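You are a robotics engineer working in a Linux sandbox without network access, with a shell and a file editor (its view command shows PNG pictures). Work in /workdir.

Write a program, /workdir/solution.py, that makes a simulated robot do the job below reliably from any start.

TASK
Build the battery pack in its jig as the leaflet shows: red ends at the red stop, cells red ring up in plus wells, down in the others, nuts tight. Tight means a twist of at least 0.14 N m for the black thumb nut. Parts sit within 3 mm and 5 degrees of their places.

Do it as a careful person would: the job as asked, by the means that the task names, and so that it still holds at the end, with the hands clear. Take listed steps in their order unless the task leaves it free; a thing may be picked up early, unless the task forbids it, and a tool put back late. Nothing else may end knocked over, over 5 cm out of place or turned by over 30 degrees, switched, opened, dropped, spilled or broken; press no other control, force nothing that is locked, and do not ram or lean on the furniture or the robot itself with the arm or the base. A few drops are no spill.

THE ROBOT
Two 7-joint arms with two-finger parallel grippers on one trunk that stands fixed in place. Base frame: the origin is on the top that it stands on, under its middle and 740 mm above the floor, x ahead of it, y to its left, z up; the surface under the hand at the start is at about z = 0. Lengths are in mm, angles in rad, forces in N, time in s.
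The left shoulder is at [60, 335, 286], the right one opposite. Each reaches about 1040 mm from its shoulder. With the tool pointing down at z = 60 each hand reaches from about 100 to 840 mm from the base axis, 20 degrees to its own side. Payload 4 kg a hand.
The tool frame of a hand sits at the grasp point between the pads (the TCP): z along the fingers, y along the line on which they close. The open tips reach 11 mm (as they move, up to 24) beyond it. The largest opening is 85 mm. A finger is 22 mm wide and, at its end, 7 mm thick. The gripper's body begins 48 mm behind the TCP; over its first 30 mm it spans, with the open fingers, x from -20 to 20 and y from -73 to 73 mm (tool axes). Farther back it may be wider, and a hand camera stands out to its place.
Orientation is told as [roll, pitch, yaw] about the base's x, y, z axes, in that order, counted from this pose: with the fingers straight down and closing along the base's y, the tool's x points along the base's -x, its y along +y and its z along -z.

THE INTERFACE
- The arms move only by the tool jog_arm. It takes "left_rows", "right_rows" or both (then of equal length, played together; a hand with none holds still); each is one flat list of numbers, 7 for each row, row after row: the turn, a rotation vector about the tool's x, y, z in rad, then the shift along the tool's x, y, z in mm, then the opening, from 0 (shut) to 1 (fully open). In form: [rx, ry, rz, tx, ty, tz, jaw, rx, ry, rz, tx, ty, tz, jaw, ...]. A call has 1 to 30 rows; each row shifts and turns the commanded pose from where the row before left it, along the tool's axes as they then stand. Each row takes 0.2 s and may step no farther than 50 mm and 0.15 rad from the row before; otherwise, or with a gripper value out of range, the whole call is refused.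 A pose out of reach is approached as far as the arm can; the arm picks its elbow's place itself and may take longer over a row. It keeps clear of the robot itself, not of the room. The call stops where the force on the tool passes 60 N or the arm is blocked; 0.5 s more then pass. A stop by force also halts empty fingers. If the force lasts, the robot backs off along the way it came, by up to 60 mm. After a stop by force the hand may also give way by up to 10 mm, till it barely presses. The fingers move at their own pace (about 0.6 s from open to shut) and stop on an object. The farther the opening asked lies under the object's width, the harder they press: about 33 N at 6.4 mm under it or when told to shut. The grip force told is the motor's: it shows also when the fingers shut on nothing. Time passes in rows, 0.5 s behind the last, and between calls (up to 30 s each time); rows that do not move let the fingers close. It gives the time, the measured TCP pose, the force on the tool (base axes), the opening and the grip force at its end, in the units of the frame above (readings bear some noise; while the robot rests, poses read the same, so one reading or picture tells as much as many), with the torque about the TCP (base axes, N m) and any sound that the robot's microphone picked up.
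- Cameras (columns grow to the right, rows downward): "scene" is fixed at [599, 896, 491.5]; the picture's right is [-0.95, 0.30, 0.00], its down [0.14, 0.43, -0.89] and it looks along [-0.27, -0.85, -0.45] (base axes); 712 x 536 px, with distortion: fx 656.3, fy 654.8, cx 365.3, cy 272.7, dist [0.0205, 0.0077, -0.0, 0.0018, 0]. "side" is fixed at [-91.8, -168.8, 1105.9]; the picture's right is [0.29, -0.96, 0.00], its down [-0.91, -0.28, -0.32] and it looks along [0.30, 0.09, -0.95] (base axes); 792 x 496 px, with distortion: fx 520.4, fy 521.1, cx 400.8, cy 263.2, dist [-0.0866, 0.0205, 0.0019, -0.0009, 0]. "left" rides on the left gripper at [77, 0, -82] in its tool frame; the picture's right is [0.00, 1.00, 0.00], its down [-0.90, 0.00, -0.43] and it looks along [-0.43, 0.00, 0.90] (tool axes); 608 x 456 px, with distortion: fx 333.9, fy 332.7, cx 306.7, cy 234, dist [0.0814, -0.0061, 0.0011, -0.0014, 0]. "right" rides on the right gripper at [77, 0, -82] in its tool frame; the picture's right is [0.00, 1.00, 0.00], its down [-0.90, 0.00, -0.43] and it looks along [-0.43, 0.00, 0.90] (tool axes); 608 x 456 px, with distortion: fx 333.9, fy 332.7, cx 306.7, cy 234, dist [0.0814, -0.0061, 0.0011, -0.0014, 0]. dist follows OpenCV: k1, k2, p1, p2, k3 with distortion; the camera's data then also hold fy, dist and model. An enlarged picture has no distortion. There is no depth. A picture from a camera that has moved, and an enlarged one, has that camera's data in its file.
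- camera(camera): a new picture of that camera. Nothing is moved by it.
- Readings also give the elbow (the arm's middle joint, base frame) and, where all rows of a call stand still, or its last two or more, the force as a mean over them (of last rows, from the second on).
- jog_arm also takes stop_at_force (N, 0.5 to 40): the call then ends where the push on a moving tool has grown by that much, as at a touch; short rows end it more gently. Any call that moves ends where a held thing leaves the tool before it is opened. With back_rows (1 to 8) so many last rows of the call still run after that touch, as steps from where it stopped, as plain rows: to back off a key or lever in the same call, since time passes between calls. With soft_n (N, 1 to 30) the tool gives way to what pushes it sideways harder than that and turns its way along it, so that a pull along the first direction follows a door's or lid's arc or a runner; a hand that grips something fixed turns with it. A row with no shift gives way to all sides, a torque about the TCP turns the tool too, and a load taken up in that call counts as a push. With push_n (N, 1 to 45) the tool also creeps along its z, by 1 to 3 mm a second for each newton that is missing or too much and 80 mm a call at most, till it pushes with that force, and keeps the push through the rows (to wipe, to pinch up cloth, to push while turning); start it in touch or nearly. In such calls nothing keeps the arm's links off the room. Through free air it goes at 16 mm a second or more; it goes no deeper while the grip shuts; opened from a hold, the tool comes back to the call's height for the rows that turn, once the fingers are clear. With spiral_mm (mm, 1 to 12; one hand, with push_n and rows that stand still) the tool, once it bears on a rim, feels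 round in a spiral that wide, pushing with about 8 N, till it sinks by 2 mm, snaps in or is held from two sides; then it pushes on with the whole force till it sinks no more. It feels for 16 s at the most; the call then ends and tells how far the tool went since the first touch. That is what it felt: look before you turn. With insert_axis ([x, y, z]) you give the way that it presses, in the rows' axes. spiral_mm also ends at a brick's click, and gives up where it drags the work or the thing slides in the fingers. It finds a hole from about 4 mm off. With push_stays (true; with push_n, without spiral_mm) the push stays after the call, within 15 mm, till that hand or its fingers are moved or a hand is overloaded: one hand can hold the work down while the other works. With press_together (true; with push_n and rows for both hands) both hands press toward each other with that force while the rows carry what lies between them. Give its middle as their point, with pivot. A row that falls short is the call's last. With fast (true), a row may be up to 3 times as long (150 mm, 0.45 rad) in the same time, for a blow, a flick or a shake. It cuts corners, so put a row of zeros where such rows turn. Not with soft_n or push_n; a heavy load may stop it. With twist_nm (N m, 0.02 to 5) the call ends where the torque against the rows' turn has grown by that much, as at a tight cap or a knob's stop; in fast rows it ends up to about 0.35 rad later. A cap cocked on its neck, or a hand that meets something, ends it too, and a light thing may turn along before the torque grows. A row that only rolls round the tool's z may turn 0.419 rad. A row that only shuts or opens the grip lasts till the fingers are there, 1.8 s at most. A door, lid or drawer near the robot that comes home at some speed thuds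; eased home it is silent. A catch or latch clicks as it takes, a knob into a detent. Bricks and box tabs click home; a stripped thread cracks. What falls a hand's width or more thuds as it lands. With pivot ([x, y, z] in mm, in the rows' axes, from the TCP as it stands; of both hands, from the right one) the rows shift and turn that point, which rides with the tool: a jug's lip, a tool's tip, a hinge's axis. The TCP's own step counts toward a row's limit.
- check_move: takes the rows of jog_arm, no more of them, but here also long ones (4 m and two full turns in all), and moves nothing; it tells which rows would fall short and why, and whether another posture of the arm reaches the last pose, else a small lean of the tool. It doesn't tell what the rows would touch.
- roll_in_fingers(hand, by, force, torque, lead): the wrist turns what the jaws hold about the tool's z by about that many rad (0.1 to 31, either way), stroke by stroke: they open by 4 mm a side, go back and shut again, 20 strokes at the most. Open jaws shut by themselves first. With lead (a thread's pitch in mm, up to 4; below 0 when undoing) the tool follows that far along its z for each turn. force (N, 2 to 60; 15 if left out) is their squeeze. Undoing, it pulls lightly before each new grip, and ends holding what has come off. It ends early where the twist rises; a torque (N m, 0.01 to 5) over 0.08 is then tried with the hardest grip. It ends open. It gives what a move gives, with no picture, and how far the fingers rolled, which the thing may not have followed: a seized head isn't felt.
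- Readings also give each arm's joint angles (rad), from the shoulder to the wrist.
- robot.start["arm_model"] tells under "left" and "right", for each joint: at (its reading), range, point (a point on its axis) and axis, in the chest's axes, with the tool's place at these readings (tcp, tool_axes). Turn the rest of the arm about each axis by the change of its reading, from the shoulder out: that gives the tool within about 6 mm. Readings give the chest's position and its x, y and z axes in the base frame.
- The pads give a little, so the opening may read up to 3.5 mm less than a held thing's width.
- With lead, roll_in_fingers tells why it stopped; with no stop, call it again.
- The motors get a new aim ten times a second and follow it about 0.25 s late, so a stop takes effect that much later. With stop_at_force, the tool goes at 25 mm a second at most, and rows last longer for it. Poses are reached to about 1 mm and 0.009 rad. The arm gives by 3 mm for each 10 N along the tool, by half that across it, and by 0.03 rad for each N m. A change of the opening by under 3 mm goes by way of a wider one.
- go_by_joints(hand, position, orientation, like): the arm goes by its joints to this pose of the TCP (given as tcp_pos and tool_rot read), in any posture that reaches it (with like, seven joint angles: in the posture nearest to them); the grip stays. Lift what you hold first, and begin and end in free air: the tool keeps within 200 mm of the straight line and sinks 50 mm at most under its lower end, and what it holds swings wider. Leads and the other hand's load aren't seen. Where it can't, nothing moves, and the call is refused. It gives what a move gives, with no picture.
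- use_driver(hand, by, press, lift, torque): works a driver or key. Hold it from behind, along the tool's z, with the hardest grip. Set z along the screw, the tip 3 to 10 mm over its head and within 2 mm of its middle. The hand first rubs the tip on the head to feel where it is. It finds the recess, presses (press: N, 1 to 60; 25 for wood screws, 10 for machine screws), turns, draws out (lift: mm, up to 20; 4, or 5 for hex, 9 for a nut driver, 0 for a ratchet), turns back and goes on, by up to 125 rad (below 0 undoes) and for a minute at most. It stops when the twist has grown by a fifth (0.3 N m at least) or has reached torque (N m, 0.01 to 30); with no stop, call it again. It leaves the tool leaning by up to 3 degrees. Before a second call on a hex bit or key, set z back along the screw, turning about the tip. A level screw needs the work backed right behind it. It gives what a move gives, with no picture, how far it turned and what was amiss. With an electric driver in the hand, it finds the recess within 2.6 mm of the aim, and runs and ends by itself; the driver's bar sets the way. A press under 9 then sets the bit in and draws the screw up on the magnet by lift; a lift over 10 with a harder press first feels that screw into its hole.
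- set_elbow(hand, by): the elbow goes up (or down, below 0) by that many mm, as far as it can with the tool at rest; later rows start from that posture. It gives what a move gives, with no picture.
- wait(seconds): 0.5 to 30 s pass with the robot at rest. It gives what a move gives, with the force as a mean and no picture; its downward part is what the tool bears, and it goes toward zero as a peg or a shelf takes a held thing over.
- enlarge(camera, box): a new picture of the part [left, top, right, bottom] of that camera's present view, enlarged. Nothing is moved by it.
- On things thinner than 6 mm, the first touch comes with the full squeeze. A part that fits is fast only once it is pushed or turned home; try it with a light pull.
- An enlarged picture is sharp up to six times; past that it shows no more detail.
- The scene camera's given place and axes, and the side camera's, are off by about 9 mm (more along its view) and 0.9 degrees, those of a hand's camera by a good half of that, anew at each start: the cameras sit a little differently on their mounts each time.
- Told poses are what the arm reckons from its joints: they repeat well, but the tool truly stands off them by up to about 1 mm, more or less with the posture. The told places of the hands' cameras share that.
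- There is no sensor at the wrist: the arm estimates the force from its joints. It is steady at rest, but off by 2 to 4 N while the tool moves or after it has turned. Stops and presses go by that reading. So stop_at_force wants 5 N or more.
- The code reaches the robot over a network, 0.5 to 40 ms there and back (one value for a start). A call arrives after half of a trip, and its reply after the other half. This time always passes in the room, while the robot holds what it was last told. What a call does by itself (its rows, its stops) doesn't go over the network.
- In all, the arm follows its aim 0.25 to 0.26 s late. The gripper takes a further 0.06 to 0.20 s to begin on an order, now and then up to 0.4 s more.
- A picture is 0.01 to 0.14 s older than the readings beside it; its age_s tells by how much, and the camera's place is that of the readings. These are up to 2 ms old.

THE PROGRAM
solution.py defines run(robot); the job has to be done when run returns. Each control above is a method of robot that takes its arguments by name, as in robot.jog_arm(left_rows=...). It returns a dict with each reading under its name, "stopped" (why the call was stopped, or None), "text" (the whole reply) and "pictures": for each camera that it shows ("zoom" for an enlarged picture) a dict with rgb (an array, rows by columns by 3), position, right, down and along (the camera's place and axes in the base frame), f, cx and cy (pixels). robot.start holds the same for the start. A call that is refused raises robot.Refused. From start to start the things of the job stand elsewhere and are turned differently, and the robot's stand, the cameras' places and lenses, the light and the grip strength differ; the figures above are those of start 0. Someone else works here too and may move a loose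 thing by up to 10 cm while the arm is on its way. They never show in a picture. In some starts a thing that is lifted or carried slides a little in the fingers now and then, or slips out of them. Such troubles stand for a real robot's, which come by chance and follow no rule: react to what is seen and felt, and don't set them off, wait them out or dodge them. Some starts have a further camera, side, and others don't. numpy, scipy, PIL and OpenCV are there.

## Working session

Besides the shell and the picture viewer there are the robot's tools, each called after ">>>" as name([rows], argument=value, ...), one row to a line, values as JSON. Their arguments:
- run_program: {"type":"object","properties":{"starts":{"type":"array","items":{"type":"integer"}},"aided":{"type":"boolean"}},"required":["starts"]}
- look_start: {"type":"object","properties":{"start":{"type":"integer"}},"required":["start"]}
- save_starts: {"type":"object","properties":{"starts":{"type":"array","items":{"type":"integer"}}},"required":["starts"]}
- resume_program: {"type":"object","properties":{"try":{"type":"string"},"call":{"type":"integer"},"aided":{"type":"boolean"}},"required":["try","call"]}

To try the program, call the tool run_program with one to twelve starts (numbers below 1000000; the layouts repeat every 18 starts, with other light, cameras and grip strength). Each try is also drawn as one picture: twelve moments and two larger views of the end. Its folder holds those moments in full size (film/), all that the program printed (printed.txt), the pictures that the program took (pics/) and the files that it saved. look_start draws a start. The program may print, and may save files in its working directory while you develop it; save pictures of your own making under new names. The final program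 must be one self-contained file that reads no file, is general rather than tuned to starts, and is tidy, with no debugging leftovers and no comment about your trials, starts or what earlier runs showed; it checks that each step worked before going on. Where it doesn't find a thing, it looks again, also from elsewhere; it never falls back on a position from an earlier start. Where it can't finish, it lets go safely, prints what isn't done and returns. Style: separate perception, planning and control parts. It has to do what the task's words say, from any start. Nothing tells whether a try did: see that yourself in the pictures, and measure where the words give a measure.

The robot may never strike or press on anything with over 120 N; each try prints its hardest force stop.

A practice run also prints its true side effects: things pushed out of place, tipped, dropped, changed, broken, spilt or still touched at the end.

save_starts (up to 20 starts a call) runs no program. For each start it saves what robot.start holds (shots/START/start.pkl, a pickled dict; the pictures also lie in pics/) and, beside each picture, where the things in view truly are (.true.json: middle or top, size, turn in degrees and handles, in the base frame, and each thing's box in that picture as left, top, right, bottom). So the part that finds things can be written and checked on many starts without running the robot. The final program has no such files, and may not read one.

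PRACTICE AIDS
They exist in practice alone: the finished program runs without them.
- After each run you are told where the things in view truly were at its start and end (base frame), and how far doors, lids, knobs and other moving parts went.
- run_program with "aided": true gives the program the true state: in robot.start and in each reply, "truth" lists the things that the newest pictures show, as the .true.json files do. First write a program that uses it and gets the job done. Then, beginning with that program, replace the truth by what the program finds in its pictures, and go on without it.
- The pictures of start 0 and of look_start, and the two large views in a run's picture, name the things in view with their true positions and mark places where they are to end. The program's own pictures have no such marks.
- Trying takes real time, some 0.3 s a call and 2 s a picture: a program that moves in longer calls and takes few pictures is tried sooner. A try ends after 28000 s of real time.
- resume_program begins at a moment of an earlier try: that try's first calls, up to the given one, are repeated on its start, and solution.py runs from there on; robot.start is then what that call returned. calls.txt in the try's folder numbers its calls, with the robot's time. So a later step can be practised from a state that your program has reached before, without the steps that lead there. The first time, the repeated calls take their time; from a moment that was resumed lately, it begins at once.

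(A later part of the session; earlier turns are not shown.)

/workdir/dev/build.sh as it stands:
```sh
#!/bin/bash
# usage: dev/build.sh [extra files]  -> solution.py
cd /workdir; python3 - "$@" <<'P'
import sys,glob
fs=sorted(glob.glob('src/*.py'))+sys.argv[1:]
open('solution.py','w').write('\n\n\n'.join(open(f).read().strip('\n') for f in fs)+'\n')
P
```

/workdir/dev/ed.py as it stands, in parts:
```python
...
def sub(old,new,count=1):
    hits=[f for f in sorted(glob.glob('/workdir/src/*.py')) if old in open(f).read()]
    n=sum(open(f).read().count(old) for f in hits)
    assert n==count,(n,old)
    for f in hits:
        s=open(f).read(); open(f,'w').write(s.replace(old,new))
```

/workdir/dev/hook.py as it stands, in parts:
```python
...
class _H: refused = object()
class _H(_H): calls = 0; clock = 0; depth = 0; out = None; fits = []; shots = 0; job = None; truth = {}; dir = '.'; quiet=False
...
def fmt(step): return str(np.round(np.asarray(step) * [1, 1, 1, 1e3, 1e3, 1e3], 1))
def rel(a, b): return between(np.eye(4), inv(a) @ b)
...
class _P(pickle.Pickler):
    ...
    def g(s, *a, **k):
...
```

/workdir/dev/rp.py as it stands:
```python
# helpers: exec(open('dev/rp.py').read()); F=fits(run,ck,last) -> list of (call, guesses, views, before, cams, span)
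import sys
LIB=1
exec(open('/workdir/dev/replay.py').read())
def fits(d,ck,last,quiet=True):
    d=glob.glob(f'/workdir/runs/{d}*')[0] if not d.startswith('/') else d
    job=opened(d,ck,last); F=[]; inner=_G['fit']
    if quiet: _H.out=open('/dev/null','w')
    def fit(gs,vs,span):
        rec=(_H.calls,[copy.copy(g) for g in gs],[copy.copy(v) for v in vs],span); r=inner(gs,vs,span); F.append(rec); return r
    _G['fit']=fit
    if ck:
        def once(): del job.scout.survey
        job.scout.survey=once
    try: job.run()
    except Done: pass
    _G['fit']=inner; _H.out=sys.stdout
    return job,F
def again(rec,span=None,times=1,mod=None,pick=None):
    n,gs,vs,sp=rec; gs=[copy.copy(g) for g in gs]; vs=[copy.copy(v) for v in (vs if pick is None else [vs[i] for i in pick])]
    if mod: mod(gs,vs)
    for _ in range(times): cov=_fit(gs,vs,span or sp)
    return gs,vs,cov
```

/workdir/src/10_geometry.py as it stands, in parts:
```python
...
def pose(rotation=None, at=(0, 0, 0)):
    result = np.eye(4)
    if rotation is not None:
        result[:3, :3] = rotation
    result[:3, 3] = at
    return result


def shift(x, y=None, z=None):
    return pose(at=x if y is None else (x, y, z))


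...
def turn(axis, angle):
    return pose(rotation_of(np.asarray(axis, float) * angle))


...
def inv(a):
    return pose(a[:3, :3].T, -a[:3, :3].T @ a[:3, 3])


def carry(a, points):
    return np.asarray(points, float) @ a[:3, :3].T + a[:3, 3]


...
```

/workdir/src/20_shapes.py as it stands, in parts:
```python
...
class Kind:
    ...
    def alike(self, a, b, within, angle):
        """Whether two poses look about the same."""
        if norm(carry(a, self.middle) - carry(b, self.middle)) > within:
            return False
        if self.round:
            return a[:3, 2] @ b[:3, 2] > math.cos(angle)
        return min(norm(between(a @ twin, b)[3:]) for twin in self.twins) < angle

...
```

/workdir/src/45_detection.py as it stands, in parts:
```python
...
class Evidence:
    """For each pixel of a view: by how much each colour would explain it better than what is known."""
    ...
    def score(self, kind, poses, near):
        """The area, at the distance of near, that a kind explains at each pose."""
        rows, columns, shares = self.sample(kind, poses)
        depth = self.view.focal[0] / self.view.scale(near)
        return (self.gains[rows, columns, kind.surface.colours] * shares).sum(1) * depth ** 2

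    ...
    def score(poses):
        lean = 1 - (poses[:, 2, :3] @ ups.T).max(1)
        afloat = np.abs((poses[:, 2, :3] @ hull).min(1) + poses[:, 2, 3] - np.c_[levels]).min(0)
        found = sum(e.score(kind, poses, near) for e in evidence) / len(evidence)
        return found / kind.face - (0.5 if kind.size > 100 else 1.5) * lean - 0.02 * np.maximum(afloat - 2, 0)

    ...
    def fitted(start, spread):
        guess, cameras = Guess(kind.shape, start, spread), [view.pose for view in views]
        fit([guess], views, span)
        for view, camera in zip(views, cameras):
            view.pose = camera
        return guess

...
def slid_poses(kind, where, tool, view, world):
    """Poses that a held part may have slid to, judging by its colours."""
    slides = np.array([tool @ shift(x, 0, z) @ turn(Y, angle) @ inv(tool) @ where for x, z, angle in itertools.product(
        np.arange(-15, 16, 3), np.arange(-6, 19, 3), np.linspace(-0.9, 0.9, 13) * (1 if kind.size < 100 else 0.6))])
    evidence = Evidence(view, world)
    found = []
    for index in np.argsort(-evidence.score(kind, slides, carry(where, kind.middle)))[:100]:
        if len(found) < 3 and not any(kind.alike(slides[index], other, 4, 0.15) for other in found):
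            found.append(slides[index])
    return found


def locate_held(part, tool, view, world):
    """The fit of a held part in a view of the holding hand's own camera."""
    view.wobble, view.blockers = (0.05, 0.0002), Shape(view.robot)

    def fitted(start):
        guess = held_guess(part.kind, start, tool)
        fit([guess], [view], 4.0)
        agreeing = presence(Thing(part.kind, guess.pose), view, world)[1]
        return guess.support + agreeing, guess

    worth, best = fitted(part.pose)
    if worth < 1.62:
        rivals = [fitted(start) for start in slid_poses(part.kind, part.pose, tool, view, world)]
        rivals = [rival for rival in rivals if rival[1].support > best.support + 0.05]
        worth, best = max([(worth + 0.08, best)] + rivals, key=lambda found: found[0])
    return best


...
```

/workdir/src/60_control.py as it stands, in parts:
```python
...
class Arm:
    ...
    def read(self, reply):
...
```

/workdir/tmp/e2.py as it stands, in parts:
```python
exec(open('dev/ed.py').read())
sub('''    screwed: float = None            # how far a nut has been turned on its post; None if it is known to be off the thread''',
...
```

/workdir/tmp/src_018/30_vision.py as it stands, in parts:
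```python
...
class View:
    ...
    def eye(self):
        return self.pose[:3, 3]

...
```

```bash
cd /workdir; cat src/65_skills.py src/60_control.py
```

```text
# =============================================================================
# Skills: moving about and looking
# =============================================================================

class Crew:
    """Both arms, moving about one world without meeting."""

    def __init__(self, robot):
        self.arms = [Arm(robot, side) for side in ("left", "right")]
        self.world = World(np.vstack([arm.ground() for arm in self.arms]))
        self.plan = Planner(self.world, self.arms)

    def travel(self, arm, postures, other_stays=False):
        """Takes an arm to the last of postures, after sending the other one home if that is near any of them."""
        postures, other = np.reshape(postures, (-1, 7)), self.plan.other(arm)
        if not (other_stays or other.at_home) and self.plan.crowds(arm, postures):
            self.travel(other, other.home, True)
        if np.abs(postures[-1] - arm.joints).max() < 0.02:
            return
        ways = self.plan.route(arm, postures[-1])
        if not (other_stays or other.at_home) and (ways is None or len(ways) > 2):
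            self.travel(other, other.home, True)
            ways = self.plan.route(arm, postures[-1])
        ways = ways or self.plan.route(arm, postures[-1], thorough=True)
        if ways is None:
            raise Setback(f"the {arm.side} arm has no free way")
        if not all(arm.swing_to(way) for way in ways):
            raise Setback(f"the {arm.side} arm was stopped on its way")

    def rise(self, arm):
        """Lifts a hand, and what it holds, clear of all that lies on the table; opens it if it is empty."""
        points = hand_probes(round(arm.opening))[0]
        lowest = carry(arm.pose, np.vstack([points, arm.load()]) if arm.held else points)[:, 2].min()
        if lowest < CLUTTER_TOP + 10:
            lift, scenery = CLUTTER_TOP + 15 - lowest, self.plan.scenery()
            rooms = [min(scenery.distance(carry(above(arm.pose, share * lift, slanted), points), 4.0).min()
                         for share in (0.25, 0.5, 0.75, 1)) for slanted in (False, True)]
            if not arm.jog(above(arm.pose, lift, rooms[1] > rooms[0] + 4), 15, stop_at_force=25) and arm.short:
                inward = unit((arm.chain.shoulder - arm.pose[:3, 3]) * [1, 1, 0])
                arm.jog(shift(60 * inward + 50 * Z) @ arm.pose, 15)
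        if not arm.held:
            arm.set_opening(FULL_OPENING)

    def go_home(self):
        """Sends both arms home, first the one that has a free way."""
        for arm in sorted(self.arms, key=lambda a: self.plan.route(a, a.home) is None):
            self.travel(arm, arm.home, True)

    def view(self, arm, points=None, rim=8.0):
        """A picture of a hand's camera: of all that it sees, or enlarged around points."""
        view = (points is not None and arm.close_up(points, rim)) or arm.picture()
        view.robot = [solid for a in self.arms for solid in a.solids()] + self.plan.fixtures()
        return view


class Scout:
    """Finds what lies where."""
    FINGER_BOXES = ((0, 290, 221, 456), (387, 290, 608, 456))
    QUARTERS = [(x, y, x + 336, y + 252) for x in (0, 272) for y in (0, 204)]

    def __init__(self, crew):
        self.crew, self.world, self.plan = crew, crew.world, crew.plan

    def lookouts(self, around=None):
        """Moves the arms from lookout to lookout till all of the table, or what lies around a point, has been shown."""
        for _ in range(16):
            spots = self.world.unsearched()
            spots = spots[np.min([np.linalg.norm((spots - a.chain.shoulder)[:, :2], axis=1)
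                                  for a in self.crew.arms], axis=0) < 950]
            if around is not None:
                spots = spots[np.linalg.norm((spots - around)[:, :2], axis=1) < 220]
            found = self.plan.lookout(spots, 25)
            if not found:
                return
            arm, joints = found
            try:
                self.crew.travel(arm, joints)
                yield arm
            except Setback:
                self.world.searched |= in_sight(arm.chain.forward(joints)[2] @ CAMERA, self.world.GRID)

    def survey(self):
        """The first look round, in which the hands' cameras are also calibrated on the open fingers."""
        views, pairs = [], {arm: [] for arm in self.crew.arms}
        for arm in self.crew.arms:
            arm.set_opening(FULL_OPENING)
            arm.jog(shift(0, 0, max(0, 390 - arm.pose[2, 3])) @ arm.pose)
        for arm in itertools.chain(self.crew.arms, self.lookouts()):
            view = self.crew.view(arm)
            self.world.chart(view)
            views.append((arm, view))
            if len(pairs[arm]) < 3:
                pairs[arm].append((copy.copy(view), [arm.picture(box) for box in self.FINGER_BOXES]))
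            self.choose_homes()
        for arm in self.crew.arms:
            arm.mount = camera_mount(pairs[arm])[1]
        for arm, view in views:
            view.pose = view.told @ arm.mount
        detect(self.world, [view for _, view in views], SEARCH_ORDER)
        self.find((LEAFLET, JIG))
        self.world.floor = 0.0
        self.world.add_board_rest()
        self.choose_homes()

    def choose_homes(self):
        for arm in self.crew.arms:
            arm.home = self.plan.home(arm)

    def find(self, kinds):
        """Looks for the missing things of these kinds: near where one was lost, then all over the table."""
        rounds = [(self.world.lost_at, False)] * (self.world.lost_at is not None) + [(None, False), (None, True)]
        whim = self.plan.whim
        for around, eager in rounds:
            if not self.world.missing(kinds):
                break
            self.world.searched[:] = False
            self.plan.whim = whim + 0.6 * eager
            for arm in self.lookouts(around):
                views = [self.crew.view(arm)]
                self.world.chart(views[0])
                review(self.world, views[0])
                if NUT in self.world.missing(kinds):
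                    views += [arm.picture(box) for box in self.QUARTERS]
                for view in views:
                    view.robot = views[0].robot
                detect(self.world, views[1:] or views, SEARCH_ORDER if self.world.floor else PARTS, eager)
                if not self.world.missing(kinds):
                    break
        self.plan.whim, self.world.lost_at = whim, None

    def check_around(self, arm, focus):
        """Brings the loose parts up to date with what a hand's camera shows."""
        view = self.crew.view(arm)
        review(self.world, view, focus)
        detect(self.world, [view], PARTS)

    def look_at(self, thing):
        """Looks at a loose thing anew, from wherever it shows well."""
        found = self.plan.viewpoint(self.crew.arms, thing.skin[::5], (240, 320, 420), without=[thing], need=0.5)
        if found:
            self.crew.travel(*found)
            self.check_target(found[0], thing)

    def check_target(self, arm, thing):
        """Looks at a thing from its hover, to see that it is still there, and exactly where."""
        self.check_around(arm, thing.middle)
        view = thing in self.world.things and self.crew.view(arm, thing.skin, 20.0)
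        if not view or not confirm(thing, view, self.world):
            self.world.lost_at = thing.middle
            raise Setback(f"the {thing.kind.name} is not where it was")
        return view

    def check_again(self, arm, thing, earlier):
        """Looks at a thing from near by, together with an earlier view."""
        view, before = self.crew.view(arm, thing.skin), thing.pose
        open_share, agreeing = presence(thing, view, self.world)
        gone = open_share > 0.3 and min(agreeing, refit(thing, [view], self.world, 2.0)) < 0.45
        thing.pose = before
        if gone or refit(thing, [earlier, view], self.world, 2.0) < 0.36:
            raise Setback(f"the {thing.kind.name} has moved")

    def check_grip(self, arm):
        """Measures how a part sits between the fingers."""
        arm.settle()
        arm.held.pose = arm.likely_part_pose
        found = locate_held(arm.held, arm.pose, self.crew.view(arm, arm.held.skin, 14.0), self.world)
        if found.support > 0.6:
            arm.grip = Grip(inv(found.pose) @ arm.pose, arm.grip.width)

    def sight_handover(self, giver, taker):
        """Where the giver's part is, as the taker reckons places."""
        skin = carry(giver.part_pose, giver.held.kind.skin)
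        own, across = self.crew.view(giver, skin), self.crew.view(taker, skin)
        own.wobble, across.wobble = (0.05, 0.0002), (1.2, 0.004)
        own.blockers = across.blockers = Shape(own.robot)
        told, part = across.pose, held_guess(giver.held.kind, giver.likely_part_pose, giver.pose)
        fit([part], [own, across], 4.0)
        if part.support < 0.45:
            raise Setback(f"the {giver.held.kind.name} is not seen where it was held")
        return told @ inv(across.pose) @ part.pose

    def sight_slot(self, arm, observer, slot):
        """Measures a held part and the base of its slot against each other, from two sides if may be."""
        arm.settle()
        skin, base = carry(arm.part_pose, slot.kind.skin), self.world.of(slot.base)[0]
        views = [self.crew.view(arm, np.vstack([skin, base.skin]))]
        if slot.kind.size < 100:
            views.append(self.crew.view(arm, skin, 14.0))
        for view in views:
            view.wobble = (0.05, 0.0002)
        if observer:
            views.append(self.crew.view(observer, np.vstack([skin, base.skin])))
            views[-1].wobble = (1.2, 0.004)
        starts = [arm.pose @ turn(Y, pivoted) @ inv(arm.pose) @ arm.likely_part_pose
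                  for pivoted in (0, 0.07, -0.07, 0.15, -0.15)]
        part, under = locate_on_base([held_guess(slot.kind, start, arm.pose) for start in starts],
                                     slot, views, self.world)
        if min(part.support, under.support) < 0.5:
            raise Setback(f"the {slot.kind.name} is not seen clearly over its place")
        arm.grip = Grip(inv(part.pose) @ arm.pose, arm.grip.width)
        self.world.place_base(slot, under.pose)

    def sight_seat(self, arms, slot):
        """How a part lies against its seat, in the seat's axes, or None where it is not seen there."""
        thing, base = slot.thing, self.world.of(slot.base)[0]
        points = np.vstack([thing.skin, base.skin]) if slot.kind.size > 100 else thing.skin
        views = [self.crew.view(arm, points, 8.0 if slot.kind.size > 100 else 45.0) for arm in arms]
        for view in views[1:]:
            view.wobble = (1.2, 0.004)
        spread = (2, 2, 0.3 if slot.kind is NUT and len(views) == 1 else 3, 0.03, 0.03, 0.02)
        part, under = locate_on_base([Guess(slot.kind.shape, thing.pose, spread)], slot, views, self.world)
        least = 0.68 if slot.kind is NUT else 0.55
        if part.support < least or presence(Thing(slot.kind, part.pose), views[0], self.world, [thing])[1] < 0.5:
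            return None
        return inv(under.pose @ slot.seat) @ part.pose

    def sight_nut(self, arm, nut):
        """Where a nut on its post is, as that arm reckons places."""
        view = self.crew.view(arm, nut.skin, 20.0)
        view.blockers = Shape(view.robot)
        view.wobble, guess = (0.05, 0.0002), Guess(NUT.shape, nut.pose, (2, 2, 0.3, 0.01, 0.01, 0.001))
        fit([guess], [view], 3.0)
        return (guess if guess.support > 0.6 else nut).pose[:3, 3]
# =============================================================================
# Control: the arms and their cameras
# =============================================================================

class Setback(Exception):
    """A step did not work out, and may be tried again after a new look."""


class Slipped(Setback):
    """What a hand held has left it."""


class Arm:
    def __init__(self, robot, side):
        self.robot, self.side = robot, side
        start = robot.start
        chest = pose(np.transpose(start["chest axes"]), start["chest position"])
        self.chain = Chain(start["arm_model"][side], chest)
        self.tones, self.mount = [], np.eye(4)
        self.held, self.grip, self.moves = None, None, 0
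        self.read(start)
        self.jaw, self.home, self.settled = min(1.0, self.opening / FULL_OPENING), self.joints, True

    def read(self, reply):
        def value(name):
            return np.array(reply[f"{self.side}_{name}"], float)

        self.pose = pose(Rotation.from_euler("xyz", value("tool_rot")).as_matrix() @ DOWN, value("tcp_pos"))
        self.joints, self.force, self.opening = value("joint angles"), value("force"), float(value("gripper_width"))
        self.stopped = reply.get("stopped")
        self.short = any("out of reach" in key for key in reply)
        self.reply = reply

    def after(self, reply):
        self.read(reply)
        self.moves, self.settled = self.moves + 1, False
        if self.held and not self.fits(self.grip):
            raise Slipped(f"the {self.held.kind.name} slipped from the {self.side} hand")
        return reply

    def load(self):
        """Points on the held thing, in the tool frame."""
        return carry(inv(self.grip.pose), self.held.kind.skin) if self.held else None

    def solids(self):
        return placed(self.pose, hand_solids(self.opening)) + self.chain.solids(self.joints, 0)[-3:]

    def cargo(self):
        return placed(self.part_pose, self.held.kind.solids) if self.held else []

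    def ground(self):
        """Points over which the room is surely free: under the arm, and round its shoulder."""
        elbow, wrist, tool = self.chain.forward(self.joints)
        rings = ((self.chain.shoulder, 125), (self.chain.shoulder * [1, 0, 1] - 200 * X, 100), (elbow, 70),
                 (wrist, 90), (tool[:3, 3], 125))
        return np.array([middle + radius * ray_of(k * PI / 6) for middle, radius in rings for k in range(12)])

    def parked(self):
        return self.chain.solids(self.home, FULL_OPENING)

    def fits(self, grip):
        """Whether the shut fingers stand as far apart as that grip wants."""
        return -6.0 < self.opening - grip.width < 3.5

    @property
    def at_home(self):
        return np.abs(self.joints - self.home).max() < 0.1

    @property
    def part_pose(self):
        return self.pose @ inv(self.grip.pose)

    @property
    def likely_part_pose(self):
        """Where the held part would be if the pads lay flat on it."""
        return self.pose @ inv(self.held.kind.squared(self.grip))

    # ---- moving ----

    def rows(self, rows, **options):
        flat = [float(number) for row in rows for number in (*row, self.jaw)]
        return self.after(self.robot.jog_arm(**{f"{self.side}_rows": flat}, **options))

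    def jog(self, goal, step=35.0, **options):
        """Goes straight to a pose; tells whether it got there without a stop."""
        change = between(self.pose, goal)
        count = max(1, math.ceil(max(norm(change[:3]) / step, norm(change[3:]) / 0.12)))
        poses = [moved(self.pose, change * k / count) for k in range(count + 1)]
        hops = [inv(a) @ b for a, b in itertools.pairwise(poses)]
        for first in range(0, count, 30):
            self.rows([np.r_[vector_of(hop), hop[:3, 3]] for hop in hops[first:first + 30]], **options)
            if self.stopped or self.short:
                return False
        return True

    def move(self, goal, step=35.0, **options):
        if not self.jog(goal, step, **options):
            raise Setback(f"the {self.side} arm " + (f"was {self.stopped}" if self.stopped else "fell short"))

    def set_opening(self, opening):
        jaw = float(np.clip(opening / FULL_OPENING, 0, 1))
        if abs(jaw - self.jaw) > 0.005:
            self.jaw = jaw
            self.rows([np.zeros(6)])

    def swing_to(self, joints, depth=0):
        """Goes to a posture along the straight line in joint angles, in hops that keep close to their chords."""
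        tools = self.chain.forward(np.linspace(self.joints, joints, 9))[2]
        places = tools[:, :3, 3]
        bulge = np.linalg.norm(places - np.linspace(places[0], places[-1], 9), axis=1).max()
        sag = min(places[0, 2], places[-1, 2]) - places[:, 2].min()
        if (bulge < 150 and sag < 35) or depth > 2:
            try:
                self.after(self.robot.go_by_joints(
                    hand=self.side, position=places[-1].tolist(), like=np.asarray(joints).tolist(),
                    orientation=Rotation.from_matrix(tools[-1, :3, :3] @ DOWN).as_euler("xyz").tolist()))
                return not self.stopped
            except self.robot.Refused:
                if depth > 2:
                    return all(self.jog(tool) for tool in tools[2::2])
        return self.swing_to((self.joints + joints) / 2, depth + 1) and self.swing_to(joints, depth + 1)

    def feel_down(self, radius):
        """Feels round for the way down."""
        self.rows([np.zeros(6)] * 2, push_n=10, spiral_mm=radius, insert_axis=(-self.pose[2, :3]).tolist())

    def roll(self, by, torque):
        """Turns a nut in the fingers; tells how far, and whether the twist rose to the torque."""
        reply = self.after(self.robot.roll_in_fingers(hand=self.side, by=by, force=15, torque=torque,
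                                                      lead=math.copysign(THREAD_PITCH, by)))
        self.jaw = self.opening / FULL_OPENING
        return abs(float(reply.get("fingers rolled", 0))), "torque" in (self.stopped or "")

    def settle(self):
        if not self.settled:
            self.after(self.robot.wait(seconds=0.5))
            self.settled = True

    # ---- looking ----

    def picture(self, box=None):
        """A view of the whole field of the hand's camera, or of a part of it."""
        self.settle()
        edges = [int(edge) for edge in ((0, 0, *CAMERA_SIZE) if box is None else box)]
        shot = self.robot.enlarge(camera=self.side, box=edges)["pictures"]["zoom"]
        if box is None and len(self.tones) < 9 and (tone := table_tone(shot["rgb"])) is not None:
            self.tones.append(tone)
        view = View(shot, np.median(self.tones or [TABLE_RGB], axis=0), self.mount, (self.side, self.moves))
        self.pose = view.told @ inv(CAMERA)
        return view

    def close_up(self, points, rim=8.0):
        """An enlarged view around points, or None where they are out of sight."""
        local = carry(inv(self.pose @ CAMERA @ self.mount), points)
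        depths = np.maximum(local[:, 2:], 30)
        pixels = local[:, :2] / depths * CAMERA_FOCAL + CAMERA_SIZE / 2
        low = np.maximum((pixels - rim * CAMERA_FOCAL / depths).min(0) - 6, 0)
        high = np.minimum((pixels + rim * CAMERA_FOCAL / depths).max(0) + 6, CAMERA_SIZE)
        if (high - low).min() < 20:
            return None
        half = CAMERA_SIZE / 2 * max(0.17, ((high - low) / CAMERA_SIZE).max())
        middle = np.clip((low + high) / 2, half, CAMERA_SIZE - half)
        return self.picture(np.r_[middle - half, middle + half])
```

```bash
cd /workdir; cat dev/ed.py; cat dev/replay.py; cat > tmp/e1.py <<'E'
exec(open('dev/ed.py').read())
sub('''    """Poses that a held part may have slid to, judging by its colours."""
    slides = np.array([tool @ shift(x, 0, z) @ turn(Y, angle) @ inv(tool) @ where for x, z, angle in itertools.product(
        np.arange(-15, 16, 3), np.arange(-6, 19, 3), np.linspace(-0.9, 0.9, 13) * (1 if kind.size < 100 else 0.6))])
    evidence = Evidence(view, world)
    found = []
    for index in np.argsort(-evidence.score(kind, slides, carry(where, kind.middle)))[:100]:
        if len(found) < 3 and not any(kind.alike(slides[index], other, 4, 0.15) for other in found):
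            found.append(slides[index])
    return found
''','''    """Poses that a held part may have slid to: the likeliest by its colours, then a coarse grid."""
    def slid(angles, xs, zs):
        return [tool @ shift(x, 0, z) @ turn(Y, angle) @ inv(tool) @ where
                for angle, x, z in itertools.product(angles, xs, zs)]

    most = 0.9 if kind.size < 100 else 0.54
    slides = np.array(slid(np.linspace(-most, most, 13), np.arange(-15, 16, 3), np.arange(-6, 19, 3)))
    found = []
    for index in np.argsort(-Evidence(view, world).score(kind, slides, carry(where, kind.middle)))[:100]:
        if len(found) < 3 and not any(kind.alike(slides[index], other, 4, 0.15) for other in found):
            found.append(slides[index])
    return found + slid((0, most / 4, -most / 4), (0, -8, 8), (8, 16, 0))
''')
sub('''    worth, best = fitted(part.pose)
    if worth < 1.62:
        rivals = [fitted(start) for start in slid_poses(part.kind, part.pose, tool, view, world)]
        rivals = [rival for rival in rivals if rival[1].support > best.support + 0.05]
        worth, best = max([(worth + 0.08, best)] + rivals, key=lambda found: found[0])
    return best
''','''    worth, first = fitted(part.pose)
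    found = [(worth + 0.08, first)]
    for start in slid_poses(part.kind, part.pose, tool, view, world) if worth < 1.62 else []:
        worth, rival = fitted(start)
        if rival.support > first.support + 0.05:
            found.append((worth, rival))
            if worth > 1.75:
                break
    return max(found, key=lambda entry: entry[0])[1]
''')
E
python3 tmp/e1.py; ls runs | tail -20; ls runs/021_start25 | head -50
```

```text
import glob
def sub(old,new,count=1):
    hits=[f for f in sorted(glob.glob('/workdir/src/*.py')) if old in open(f).read()]
    n=sum(open(f).read().count(old) for f in hits)
    assert n==count,(n,old)
    for f in hits:
        s=open(f).read(); open(f,'w').write(s.replace(old,new))
# offline replay of a recorded run from a checkpoint: python3 dev/replay.py RUNDIR CK [LASTCALL]
import glob,sys,os
for f in sorted(glob.glob('/workdir/src/*.py'))+['/workdir/dev/hook.py']: exec(compile(open(f).read(),f,'exec'))
class Done(BaseException): pass
class Tape(Proxy):
    class Refused(Exception): pass
    def __init__(s,d,at,last=10**9):
        s.f=open(d+'/calls.pkl','rb'); s.last=last
        while True:
            n,name,k,r=pickle.load(s.f)
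            if not isinstance(r,str): s.start=r
            if n>=at: break
        s.start=_unpack(s.start); _H.calls=at
    def __getattr__(s,name):
        def call(**k):
            try: n,nm,kk,r=pickle.load(s.f)
            except EOFError: raise Done
            if nm!=name or n>s.last: log('TAPE ENDS',n,nm,'asked',name); raise Done
            _H.calls=n
            if isinstance(r,str): raise s.Refused(r)
            _note(name,k,r); return _unpack(r)
        return call
def opened(d,at,last=10**9):
    os.makedirs('/workdir/tmp/rp',exist_ok=True); _H.dir='/workdir/tmp/rp'; _H.out=sys.stdout; _H.listed=at>0
    t=Tape(d,at,last); job=restore(f'{d}/ck{at:04d}.pkl',t) if at else Job(t); _H.job=job
    return job
if 'LIB' not in globals():
    job=opened(sys.argv[1],*map(int,sys.argv[2:4]))
    if int(sys.argv[2]):
        def once(): del job.scout.survey
        job.scout.survey=once
    try: job.run()
    except Done: log('done')
012_start8
012_start9
013_start14
013_start15
013_start16
013_start17
014_start0
014_start2
015_start0
015_start2
016_start19
016_start24
017_start27
017_start34
018_start21
018_start22
019_start21
020_start21
021_start23
021_start25
calls.pkl
calls.txt
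ck0059.pkl
ck0075.pkl
ck0088.pkl
ck0092.pkl
ck0108.pkl
ck0119.pkl
ck0132.pkl
ck0136.pkl
ck0142.pkl
ck0162.pkl
ck0176.pkl
ck0200.pkl
ck0204.pkl
ck0220.pkl
ck0246.pkl
ck0263.pkl
ck0287.pkl
ck0303.pkl
ck0327.pkl
ck0343.pkl
ck0357.pkl
ck0382.pkl
ck0398.pkl
ck0416.pkl
ck0447.pkl
ck0463.pkl
ck0466.pkl
ck0487.pkl
ck0502.pkl
ck0527.pkl
ck0531.pkl
ck0547.pkl
ck0572.pkl
ck0576.pkl
ck0592.pkl
ck0617.pkl
ck0634.pkl
ck0658.pkl
ck0674.pkl
ck0699.pkl
ck0702.pkl
ck0719.pkl
ck0742.pkl
ck0746.pkl
ck0762.pkl
ck0785.pkl
ck0790.pkl
ck0806.pkl
```

```bash
cd /workdir; cat > tmp/r2.py <<'E'
exec(open('dev/rp.py').read())
import time
run,ck,last=sys.argv[1],int(sys.argv[2]),int(sys.argv[3])
_lh=locate_held
def locate_held(part,tool,view,world):
    t=time.time(); g=_lh(part,tool,view,world)
    print(_H.calls,part.kind.name,'support %.2f'%g.support,'slide',fmt(rel(np.eye(4),inv(tool)@g.pose@inv(part.pose)@tool)),'%.1fs'%(time.time()-t),flush=True); return g
job,F=fits(run,ck,last)
E
export OMP_NUM_THREADS=1; python3 tmp/r2.py 021_start25 92 136 2>&1 | tail; grep -n "check_grip\|locate_held\|held" runs/021_start25/log.txt | head -20; cat dev/hook.py
```

```text
108 cell case support 0.95 slide [  0.6   0.6  15.3  -1.  -11.1   0.8] 1.0s
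113 cell case support 0.96 slide [-0.4  0.4 -0.4  0.2  0.5  0.9] 0.2s
164:  73    138   check_grip right
193: 106    175   check_grip right
198: 111    186   check_grip right
206: 122    206   check_grip right
214: 134    234   check_grip right
218: 140    242     ! jog_arm stopped in row 3 (right hand): the held thing left the tool; the commanded pose is now the measured one {}
239: 160    275   check_grip right
242: 164    290   check_grip right
251: 179    319   check_grip left
282: 218    360   check_grip left
287: 223    371   check_grip left
311: 261    410   check_grip left
316: 265    418   check_grip left
339: 301    454   check_grip left
344: 305    459   check_grip left
367: 341    500   check_grip left
370: 345    510   check_grip left
379: 359    536   check_grip right
402: 396    575   check_grip left
405: 404    596   check_grip left
# ---- development hook: logging, recording, checkpoints ----
import pickle, os, time, io, traceback, warnings
exec(open('/workdir/dev/tools.py').read())
_G = globals()
_NAMED = {id(v): k for k, v in list(_G.items()) if isinstance(v, Kind) or isinstance(v, type) and v.__module__ == Kind.__module__}
DEBUG = []
class _H: refused = object()
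class _H(_H): calls = 0; clock = 0; depth = 0; out = None; fits = []; shots = 0; job = None; truth = {}; dir = '.'; quiet=False
def log(*a):
    if _H.out is None: _H.out = open(_H.dir + '/log.txt', 'w')
    for d in DEBUG:
        if not _H.quiet or d[0].strip() in ('ACCEPT',): print('      .', *d, file=_H.out)
    DEBUG.clear()
    print('%4d %6.0f %s' % (_H.calls, _H.clock, ' ' * _H.depth), *a, file=_H.out, flush=True)
def fmt(step): return str(np.round(np.asarray(step) * [1, 1, 1, 1e3, 1e3, 1e3], 1))
def rel(a, b): return between(np.eye(4), inv(a) @ b)
def _pack(reply):
    r = dict(reply); r['pictures'] = {k: dict(p, rgb=cv2.imencode('.png', np.asarray(p['rgb']))[1]) for k, p in reply.get('pictures', {}).items()}
    return r
def _unpack(r):
    r = dict(r); r['pictures'] = {k: dict(p, rgb=cv2.imdecode(p['rgb'], 1)) for k, p in r['pictures'].items()}
    return r
class Proxy:
    def __init__(s, robot):
        s.r, s.start, s.Refused = robot, robot.start, robot.Refused; _H.refused = robot.Refused
        s.f = open('calls.pkl', 'wb'); pickle.dump((_H.calls, 'start', {}, _pack(robot.start)), s.f)
    def __getattr__(s, name):
        def call(**k):
            _H.calls += 1
            try: reply = getattr(s.r, name)(**k)
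            except s.Refused as e:
                pickle.dump((_H.calls, name, k, str(e)), s.f); s.f.flush(); log('REFUSED', name, str(e)[:300]); raise
            pickle.dump((_H.calls, name, k, _pack(reply)), s.f); s.f.flush()
            _note(name, k, reply)
            return reply
        return call
def _note(name, k, reply):
    _H.clock = reply.get('clock', _H.clock)
    if 'truth' in reply and name == 'enlarge': _H.truth = reply['truth']
    if reply.get('stopped') or any('out of reach' in key for key in reply) or name == 'roll_in_fingers' or 'sound' in reply.get('text', '').lower():
        log('  !', name, reply.get('stopped'), {q: v for q, v in reply.items() if 'reach' in q or 'roll' in q or 'sound' in q.lower() or 'felt' in q or 'sank' in q})
class _P(pickle.Pickler):
    def persistent_id(s, o):
        if isinstance(o, Proxy) or o is _H.refused: return 'robot' if isinstance(o, Proxy) else 'refused'
        return _NAMED.get(id(o))
def restore(path, robot):
    class U(pickle.Unpickler):
        def persistent_load(s, k): return robot if k == 'robot' else robot.Refused if k == 'refused' else _G[k]
    return U(open(path, 'rb')).load()
def _d(o):
    if isinstance(o, Thing): return f'{o.kind.name}@{o.middle.round(1)}^{math.degrees(math.acos(np.clip(o.pose[2,2],-1,1))):.0f}'
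    if isinstance(o, Arm): return o.side
    if isinstance(o, Slot): return o.name
    if isinstance(o, Kind): return o.name
    if isinstance(o, Pick): return f'{_d(o.thing)} {_d(o.reach)}'
    if isinstance(o, Reach): return f'{o.arm.side}{o.tool[:3,3].round()}/{math.degrees(lean_of(o.tool)):.0f} op{o.opening:.0f}'
    if isinstance(o, Handover): return _d(o.give)
    if isinstance(o, (list, tuple)): return ','.join(map(_d, o))
    if isinstance(o, np.ndarray): return fmt(rel(np.eye(4), o)) if o.shape == (4, 4) else str(o.round(1)) if o.size < 4 else ''
    return str(o) if isinstance(o, (int, float, bool, type(None))) else ''
_appraise = appraise
def appraise(thing, score, evidence, world):
    w = _appraise(thing, score, evidence, world); DEBUG.append((_d(thing), 'sc', round(score, 2), len(evidence), round(w, 2))); return w
_fit = fit
def fit(guesses, views, span):
    before = [g.pose for g in guesses]; cams = [v.pose for v in views]
    r = _fit(guesses, views, span)
    _H.fits = _H.fits[-5:] + [(list(guesses), [copy.copy(v) for v in views], before, cams)]
    return r
def _wrap(cls, name, shot=False):
    f = getattr(cls, name)
    def g(s, *a, **k):
        log(name, *map(_d, a)); _H.depth += 1; _H.fits = []; t = time.process_time(); r = None
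        try:
            r = f(s, *a, **k); return r
        finally:
            if shot and _H.fits:
                gs, vs, before, cams = _H.fits[-1]; _H.shots += 1
                sheet([overlay(v, gs) for v in vs], len(vs), f'{_H.dir}/o{_H.calls:04d}_{name}.jpg')
                log('  fit', *[f'sup {q.support:.2f}/{q.count} {fmt(between(b, q.pose))}' for q, b in zip(gs, before)], 'cam', fmt(between(cams[-1], vs[-1].pose)))
            t = time.process_time() - t
            if _d(r) not in ('None', '') or t > 8 and cls is not Handler: log('  ->', _d(r), '%.0fs' % t if t > 3 else '')
            elif name in ('check_target', 'check_again'): log('  ->', _d(a[1]))
            _H.depth -= 1
    setattr(cls, name, g)
for n in ('pick', 'hand_over', 'set_down', 'insert', 'lower', 'tighten', 'check_seat', 'post_observer'): _wrap(Handler, n)
for n in ('survey', 'find', 'look_at'): _wrap(Scout, n)
for n in ('check_target', 'check_again', 'check_grip', 'sight_handover', 'sight_slot', 'sight_seat', 'sight_nut'): _wrap(Scout, n, True)
_lower = Handler.lower
def lower(s, arm, slot, feel):
    r = _lower(s, arm, slot, feel); log('   height over seat %.1f' % (arm.pose[2, 3] - s.seated_tool(arm, slot)[2, 3]), arm.force); return r
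Handler.lower = lower
_grip = Handler.grip
def grip(s, arm, thing, g):
    try: _grip(s, arm, thing, g)
    finally: log('   shut %.1f of %.1f' % (arm.opening, g.width))
Handler.grip = grip
_advance, _recover = Job.advance, Job.recover
def advance(s):
    _H.job = s
    _P(open(f'{_H.dir}/ck{_H.calls:04d}.pkl', 'wb')).dump(s)
    if not getattr(_H, 'listed', 0):
        _H.listed = 1; log('WORLD', *map(_d, s.world.things)); log('mounts', *[fmt(rel(np.eye(4), a.mount)) for a in s.crew.arms])
    if os.path.exists('/workdir/dev/halt'): raise KeyboardInterrupt
    _advance(s)
def recover(s, *a):
    e = sys.exc_info()[1]; log('SETBACK', e, '|', ' < '.join(f.name for f in traceback.extract_tb(e.__traceback__)[::-1] if f.name not in ('g', 'advance', 'run')) if e else '')
    if e is not None and not isinstance(e, (Setback, _H.refused)): log('BUG', traceback.format_exc())
    _recover(s, *a)
Job.advance, Job.recover = advance, recover
def go(robot, ck=None):
    if ck:
        job = restore(ck, robot); job.scout.survey = lambda: None
        _H.job = job
        def once(): del job.scout.survey
        job.scout.survey = once
    else: job = Job(robot)
    try: job.run()
    except Exception: log(traceback.format_exc()); raise
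    finally:
        job.finish(); log('END', job.undone(), 'cpu %.0f' % time.process_time()); print('UNDONE', job.undone(), 'clock', _H.clock)
def run(robot):
    ck = open('/workdir/dev/resume').read().strip() if os.path.exists('/workdir/dev/resume') else None
    if ck: _H.calls = int(ck[-8:-4])
    go(Proxy(robot), ck)
if os.path.exists('/workdir/dev/quick'):
    Arm.roll = lambda s, by, t: (0.0, True)
    Handler.tighten = lambda s, slot: 0.0
if os.path.exists('/workdir/dev/fake'):
    _pick = Handler.pick; _rng = np.random.default_rng(int(open('/workdir/dev/fake').read() or 0)); _faked = []
    _supply = Planner.supply
    def supply(s, things, slot):
        if slot.kind not in _faked and (p := _supply(s, things, slot)):
            _faked.append(slot.kind); t = p.thing; old = t.pose
            for _ in range(60):
                m = t.middle * [1, 1, 0]; t.pose = shift(_rng.uniform(25, 100) * ray_of(_rng.uniform(0, 7))) @ shift(m) @ turn(Z, _rng.uniform(-.5, .5)) @ shift(-m) @ old
                if s.scenery([t]).distance(t.skin).min() > -1.5 and s.world.inside(t.skin).min() > 60 and (q := _supply(s, [t], slot)):
                    log('FAKE', _d(t), 'truly', carry(old, t.kind.middle).round()); return q
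                t.pose = old
        return _supply(s, things, slot)
    Planner.supply = supply
```

```bash
cd /workdir; ls dev/quick dev/fake dev/halt dev/resume 2>/dev/null; dev/build.sh dev/hook.py; awk 'length>120' src/*.py | head; df -h /workdir | tail -1; du -sh runs
```

```text
/dev/vda        252G  5.6G   76G   7% /
3.9G	runs
```

>>> run_program(starts=[26,28,29,30])

```text
start 26: the program ran to its end; ended at 1530 s after 838 calls; force stops 0; side effects: none; picture: runs/022_start26/film.png
truly, at the start (base frame, mm): cell case middle [430.0, -331.0, 60.0], turned 13.0 degrees; white cell frame middle [100.0, -79.0, 9.0], turned 89.0 degrees; green balance board middle [293.0, -249.0, 23.0], turned 90.0 degrees; blue pack cover middle [219.0, -249.0, 16.0], turned -90.0 degrees; red-ringed cell middle [321.0, 377.0, 41.0], turned 103.0 degrees; red-ringed cell middle [308.0, 322.0, 41.0], turned -165.0 degrees; red-ringed cell middle [300.0, 254.0, 41.0], turned -118.0 degrees; red-ringed cell middle [408.0, 478.0, 35.0], turned 96.0 degrees; red-ringed cell middle [446.0, 343.0, 41.0], turned -88.0 degrees; red-ringed cell middle [451.0, 260.0, 41.0], turned -98.0 degrees; orange cell link middle [225.0, 193.0, 11.0], turned 73.0 degrees; orange cell link middle [416.0, 85.0, 7.0], turned -130.0 degrees; orange cell link middle [209.0, 57.0, 7.0], turned 89.0 degrees; black thumb nut middle [120.0, 382.0, 6.0], turned 167.0 degrees; black thumb nut middle [225.0, 251.0, 12.0], turned 164.0 degrees; leaflet middle [620.0, 77.0, 133.0], turned -84.0 degrees
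truly, at the end (base frame, mm): cell case middle [310.0, 40.0, 62.0], turned -90.0 degrees; white cell frame middle [310.0, 40.0, 77.0], turned 90.0 degrees; green balance board middle [310.0, 39.0, 101.0], turned -90.0 degrees; blue pack cover middle [310.0, 39.0, 99.0], turned -90.0 degrees; red-ringed cell middle [310.0, 102.0, 47.0], turned 48.0 degrees; red-ringed cell middle [310.0, 52.0, 47.0], turned 179.0 degrees; red-ringed cell middle [310.0, 2.0, 47.0], turned -173.0 degrees; red-ringed cell middle [310.0, 77.0, 47.0], turned 7.0 degrees; red-ringed cell middle [310.0, 28.0, 47.0], turned -146.0 degrees; red-ringed cell middle [310.0, -23.0, 47.0], turned 160.0 degrees; orange cell link middle [310.0, 90.0, 89.0], turned 90.0 degrees; orange cell link middle [310.0, -10.0, 89.0], turned -90.0 degrees; orange cell link middle [310.0, 40.0, 89.0], turned 90.0 degrees; black thumb nut middle [310.0, 124.0, 115.0], turned 152.0 degrees; black thumb nut middle [310.0, -44.0, 114.0], turned 158.0 degrees
UNDONE [] clock 1530.1

start 28: the program ran to its end; ended at 1540 s after 860 calls; force stops 0; side effects: none; picture: runs/022_start28/film.png
truly, at the start (base frame, mm): cell case middle [158.0, -187.0, 59.0], turned 136.0 degrees; white cell frame middle [360.0, -224.0, 15.0], turned -93.0 degrees; green balance board middle [288.0, -220.0, 23.0], turned 87.0 degrees; blue pack cover middle [221.0, 64.0, 10.0], turned 115.0 degrees; red-ringed cell middle [384.0, 543.0, 10.0], turned 0.0 degrees; red-ringed cell middle [409.0, 366.0, 41.0], turned 44.0 degrees; red-ringed cell middle [381.0, 249.0, 35.0], turned 100.0 degrees; red-ringed cell middle [476.0, 431.0, 41.0], turned -63.0 degrees; red-ringed cell middle [506.0, 373.0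, 41.0], turned 59.0 degrees; red-ringed cell middle [527.0, 133.0, 35.0], turned -166.0 degrees; orange cell link middle [464.0, 242.0, 7.0], turned -24.0 degrees; orange cell link middle [363.0, 112.0, 15.0], turned -13.0 degrees; orange cell link middle [482.0, 154.0, 7.0], turned -115.0 degrees; black thumb nut middle [209.0, 238.0, 6.0], turned -12.0 degrees; black thumb nut middle [439.0, 142.0, 6.0], turned -127.0 degrees; leaflet middle [676.0, 189.0, 133.0], turned -90.0 degrees
truly, at the end (base frame, mm): cell case middle [360.0, 90.0, 62.0], turned 90.0 degrees; white cell frame middle [360.0, 91.0, 77.0], turned -90.0 degrees; green balance board middle [360.0, 91.0, 101.0], turned 90.0 degrees; blue pack cover middle [360.0, 91.0, 99.0], turned 90.0 degrees; red-ringed cell middle [360.0, 28.0, 47.0], turned 167.0 degrees; red-ringed cell middle [360.0, 153.0, 47.0], turned -7.0 degrees; red-ringed cell middle [360.0, 103.0, 47.0], turned 79.0 degrees; red-ringed cell middle [360.0, 128.0, 47.0], turned -122.0 degrees; red-ringed cell middle [360.0, 53.0, 47.0], turned -2.0 degrees; red-ringed cell middle [360.0, 78.0, 47.0], turned -159.0 degrees; orange cell link middle [360.0, 141.0, 89.0], turned -90.0 degrees; orange cell link middle [360.0, 41.0, 89.0], turned -90.0 degrees; orange cell link middle [360.0, 90.0, 89.0], turned -90.0 degrees; black thumb nut middle [360.0, 174.0, 114.0], turned -70.0 degrees; black thumb nut middle [360.0, 6.0, 115.0], turned 178.0 degrees
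UNDONE [] clock 1539.9

start 29: the program ran to its end; ended at 1885 s after 1145 calls; force stops 0; side effects: none; picture: runs/022_start29/film.png
truly, at the start (base frame, mm): cell case middle [331.0, -581.0, 60.0], turned -70.0 degrees; white cell frame middle [301.0, -306.0, 16.0], turned 178.0 degrees; green balance board middle [195.0, -630.0, 23.0], turned 110.0 degrees; blue pack cover middle [167.0, -723.0, 16.0], turned 109.0 degrees; red-ringed cell middle [304.0, 133.0, 35.0], turned -28.0 degrees; red-ringed cell middle [351.0, -4.0, 41.0], turned -68.0 degrees; red-ringed cell middle [360.0, -116.0, 41.0], turned 25.0 degrees; red-ringed cell middle [546.0, 99.0, 35.0], turned -102.0 degrees; red-ringed cell middle [526.0, -93.0, 35.0], turned -139.0 degrees; red-ringed cell middle [476.0, -180.0, 35.0], turned -50.0 degrees; orange cell link middle [69.0, -221.0, 7.0], turned 75.0 degrees; orange cell link middle [228.0, -202.0, 7.0], turned 43.0 degrees; orange cell link middle [156.0, -281.0, 7.0], turned -149.0 degrees; black thumb nut middle [277.0, -5.0, 12.0], turned -117.0 degrees; black thumb nut middle [278.0, -251.0, 6.0], turned 120.0 degrees; leaflet middle [674.0, -258.0, 133.0], turned -92.0 degrees
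truly, at the end (base frame, mm): cell case middle [361.0, -296.0, 71.0], turned -89.0 degrees; white cell frame middle [361.0, -298.0, 86.0], turned -89.0 degrees; green balance board middle [362.0, -300.0, 109.0], turned -89.0 degrees; blue pack cover middle [362.0, -300.0, 108.0], turned -89.0 degrees; red-ringed cell middle [361.0, -233.0, 62.0], turned -23.0 degrees; red-ringed cell middle [362.0, -333.0, 52.0], turned -127.0 degrees; red-ringed cell middle [362.0, -358.0, 50.0], turned -30.0 degrees; red-ringed cell middle [361.0, -283.0, 57.0], turned 88.0 degrees; red-ringed cell middle [361.0, -258.0, 59.0], turned -179.0 degrees; red-ringed cell middle [361.0, -308.0, 55.0], turned -70.0 degrees; orange cell link middle [361.0, -299.0, 98.0], turned 91.0 degrees; orange cell link middle [362.0, -349.0, 93.0], turned -89.0 degrees; black thumb nut middle [581.0, 16.0, 6.0], turned 128.0 degrees; black thumb nut middle [362.0, -385.0, 116.0], turned 121.0 degrees; pack parts holder middle [227.0, -618.0, 9.0], turned -70.0 degrees
link 2: the cell link is not where it was
the balance board: the fingers did not shut on the balance board
the balance board: the balance board has to be taken in another way
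the balance board: the fingers met something on the way to the balance board
the nut at the white end: the thumb nut lies otherwise than it seemed
the nut at the white end: the thumb nut is not seen clearly over its place
the nut at the white end: the thumb nut has slid in the fingers
the nut at the white end: the thumb nut is not seen clearly over its place
the nut at the white end: the thumb nut is not seen clearly over its place
the nut at the white end: the thumb nut is not seen clearly over its place
the nut at the white end: the thumb nut is not seen clearly over its place
the nut at the white end: the thumb nut is not seen clearly over its place
the nut at the white end: the thumb nut slipped from the right hand
the nut at the white end: the thumb nut is not seen clearly over its place
the nut at the white end: the thumb nut is not seen clearly over its place
the nut at the white end: the thumb nut is not seen clearly over its place
the nut at the white end: the thumb nut is not seen clearly over its place
the nut at the white end: the thumb nut is not seen clearly over its place
UNDONE ['the nut at the white end', 'tightening the nut at the red end', 'tightening the nut at the white end'] clock 1885.3

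start 30: the program ran to its end; ended at 1518 s after 859 calls; force stops 0; side effects: none; picture: runs/022_start30/film.png
truly, at the start (base frame, mm): cell case middle [457.0, -379.0, 60.0], turned -103.0 degrees; white cell frame middle [353.0, -346.0, 15.0], turned -78.0 degrees; green balance board middle [282.0, -361.0, 23.0], turned 102.0 degrees; blue pack cover middle [195.0, -110.0, 10.0], turned 67.0 degrees; red-ringed cell middle [415.0, 295.0, 41.0], turned 180.0 degrees; red-ringed cell middle [418.0, 172.0, 41.0], turned -9.0 degrees; red-ringed cell middle [424.0, 99.0, 41.0], turned -132.0 degrees; red-ringed cell middle [328.0, 383.0, 35.0], turned 88.0 degrees; red-ringed cell middle [473.0, 224.0, 41.0], turned 19.0 degrees; red-ringed cell middle [548.0, 78.0, 11.0], turned 84.0 degrees; orange cell link middle [363.0, -1.0, 15.0], turned 76.0 degrees; orange cell link middle [469.0, 28.0, 7.0], turned -10.0 degrees; orange cell link middle [445.0, -86.0, 7.0], turned 148.0 degrees; black thumb nut middle [147.0, 281.0, 6.0], turned 92.0 degrees; black thumb nut middle [166.0, 56.0, 6.0], turned -157.0 degrees; leaflet middle [628.0, -194.0, 133.0], turned -88.0 degrees
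truly, at the end (base frame, mm): cell case middle [360.0, -60.0, 62.0], turned -90.0 degrees; white cell frame middle [360.0, -60.0, 77.0], turned -90.0 degrees; green balance board middle [360.0, -60.0, 101.0], turned -90.0 degrees; blue pack cover middle [360.0, -60.0, 99.0], turned 90.0 degrees; red-ringed cell middle [360.0, -98.0, 47.0], turned 151.0 degrees; red-ringed cell middle [360.0, -23.0, 47.0], turned -47.0 degrees; red-ringed cell middle [360.0, -72.0, 47.0], turned -161.0 degrees; red-ringed cell middle [360.0, -47.0, 47.0], turned -31.0 degrees; red-ringed cell middle [360.0, -122.0, 47.0], turned -104.0 degrees; red-ringed cell middle [360.0, 3.0, 47.0], turned 146.0 degrees; orange cell link middle [360.0, -10.0, 89.0], turned 89.0 degrees; orange cell link middle [360.0, -59.0, 89.0], turned -90.0 degrees; orange cell link middle [360.0, -110.0, 89.0], turned 90.0 degrees; black thumb nut middle [360.0, 24.0, 115.0], turned -123.0 degrees; black thumb nut middle [360.0, -144.0, 115.0], turned 78.0 degrees
the case in the jig: the fingers did not shut on the cell link
the case in the jig: the cell link is not where it was
UNDONE [] clock 1518.4
```

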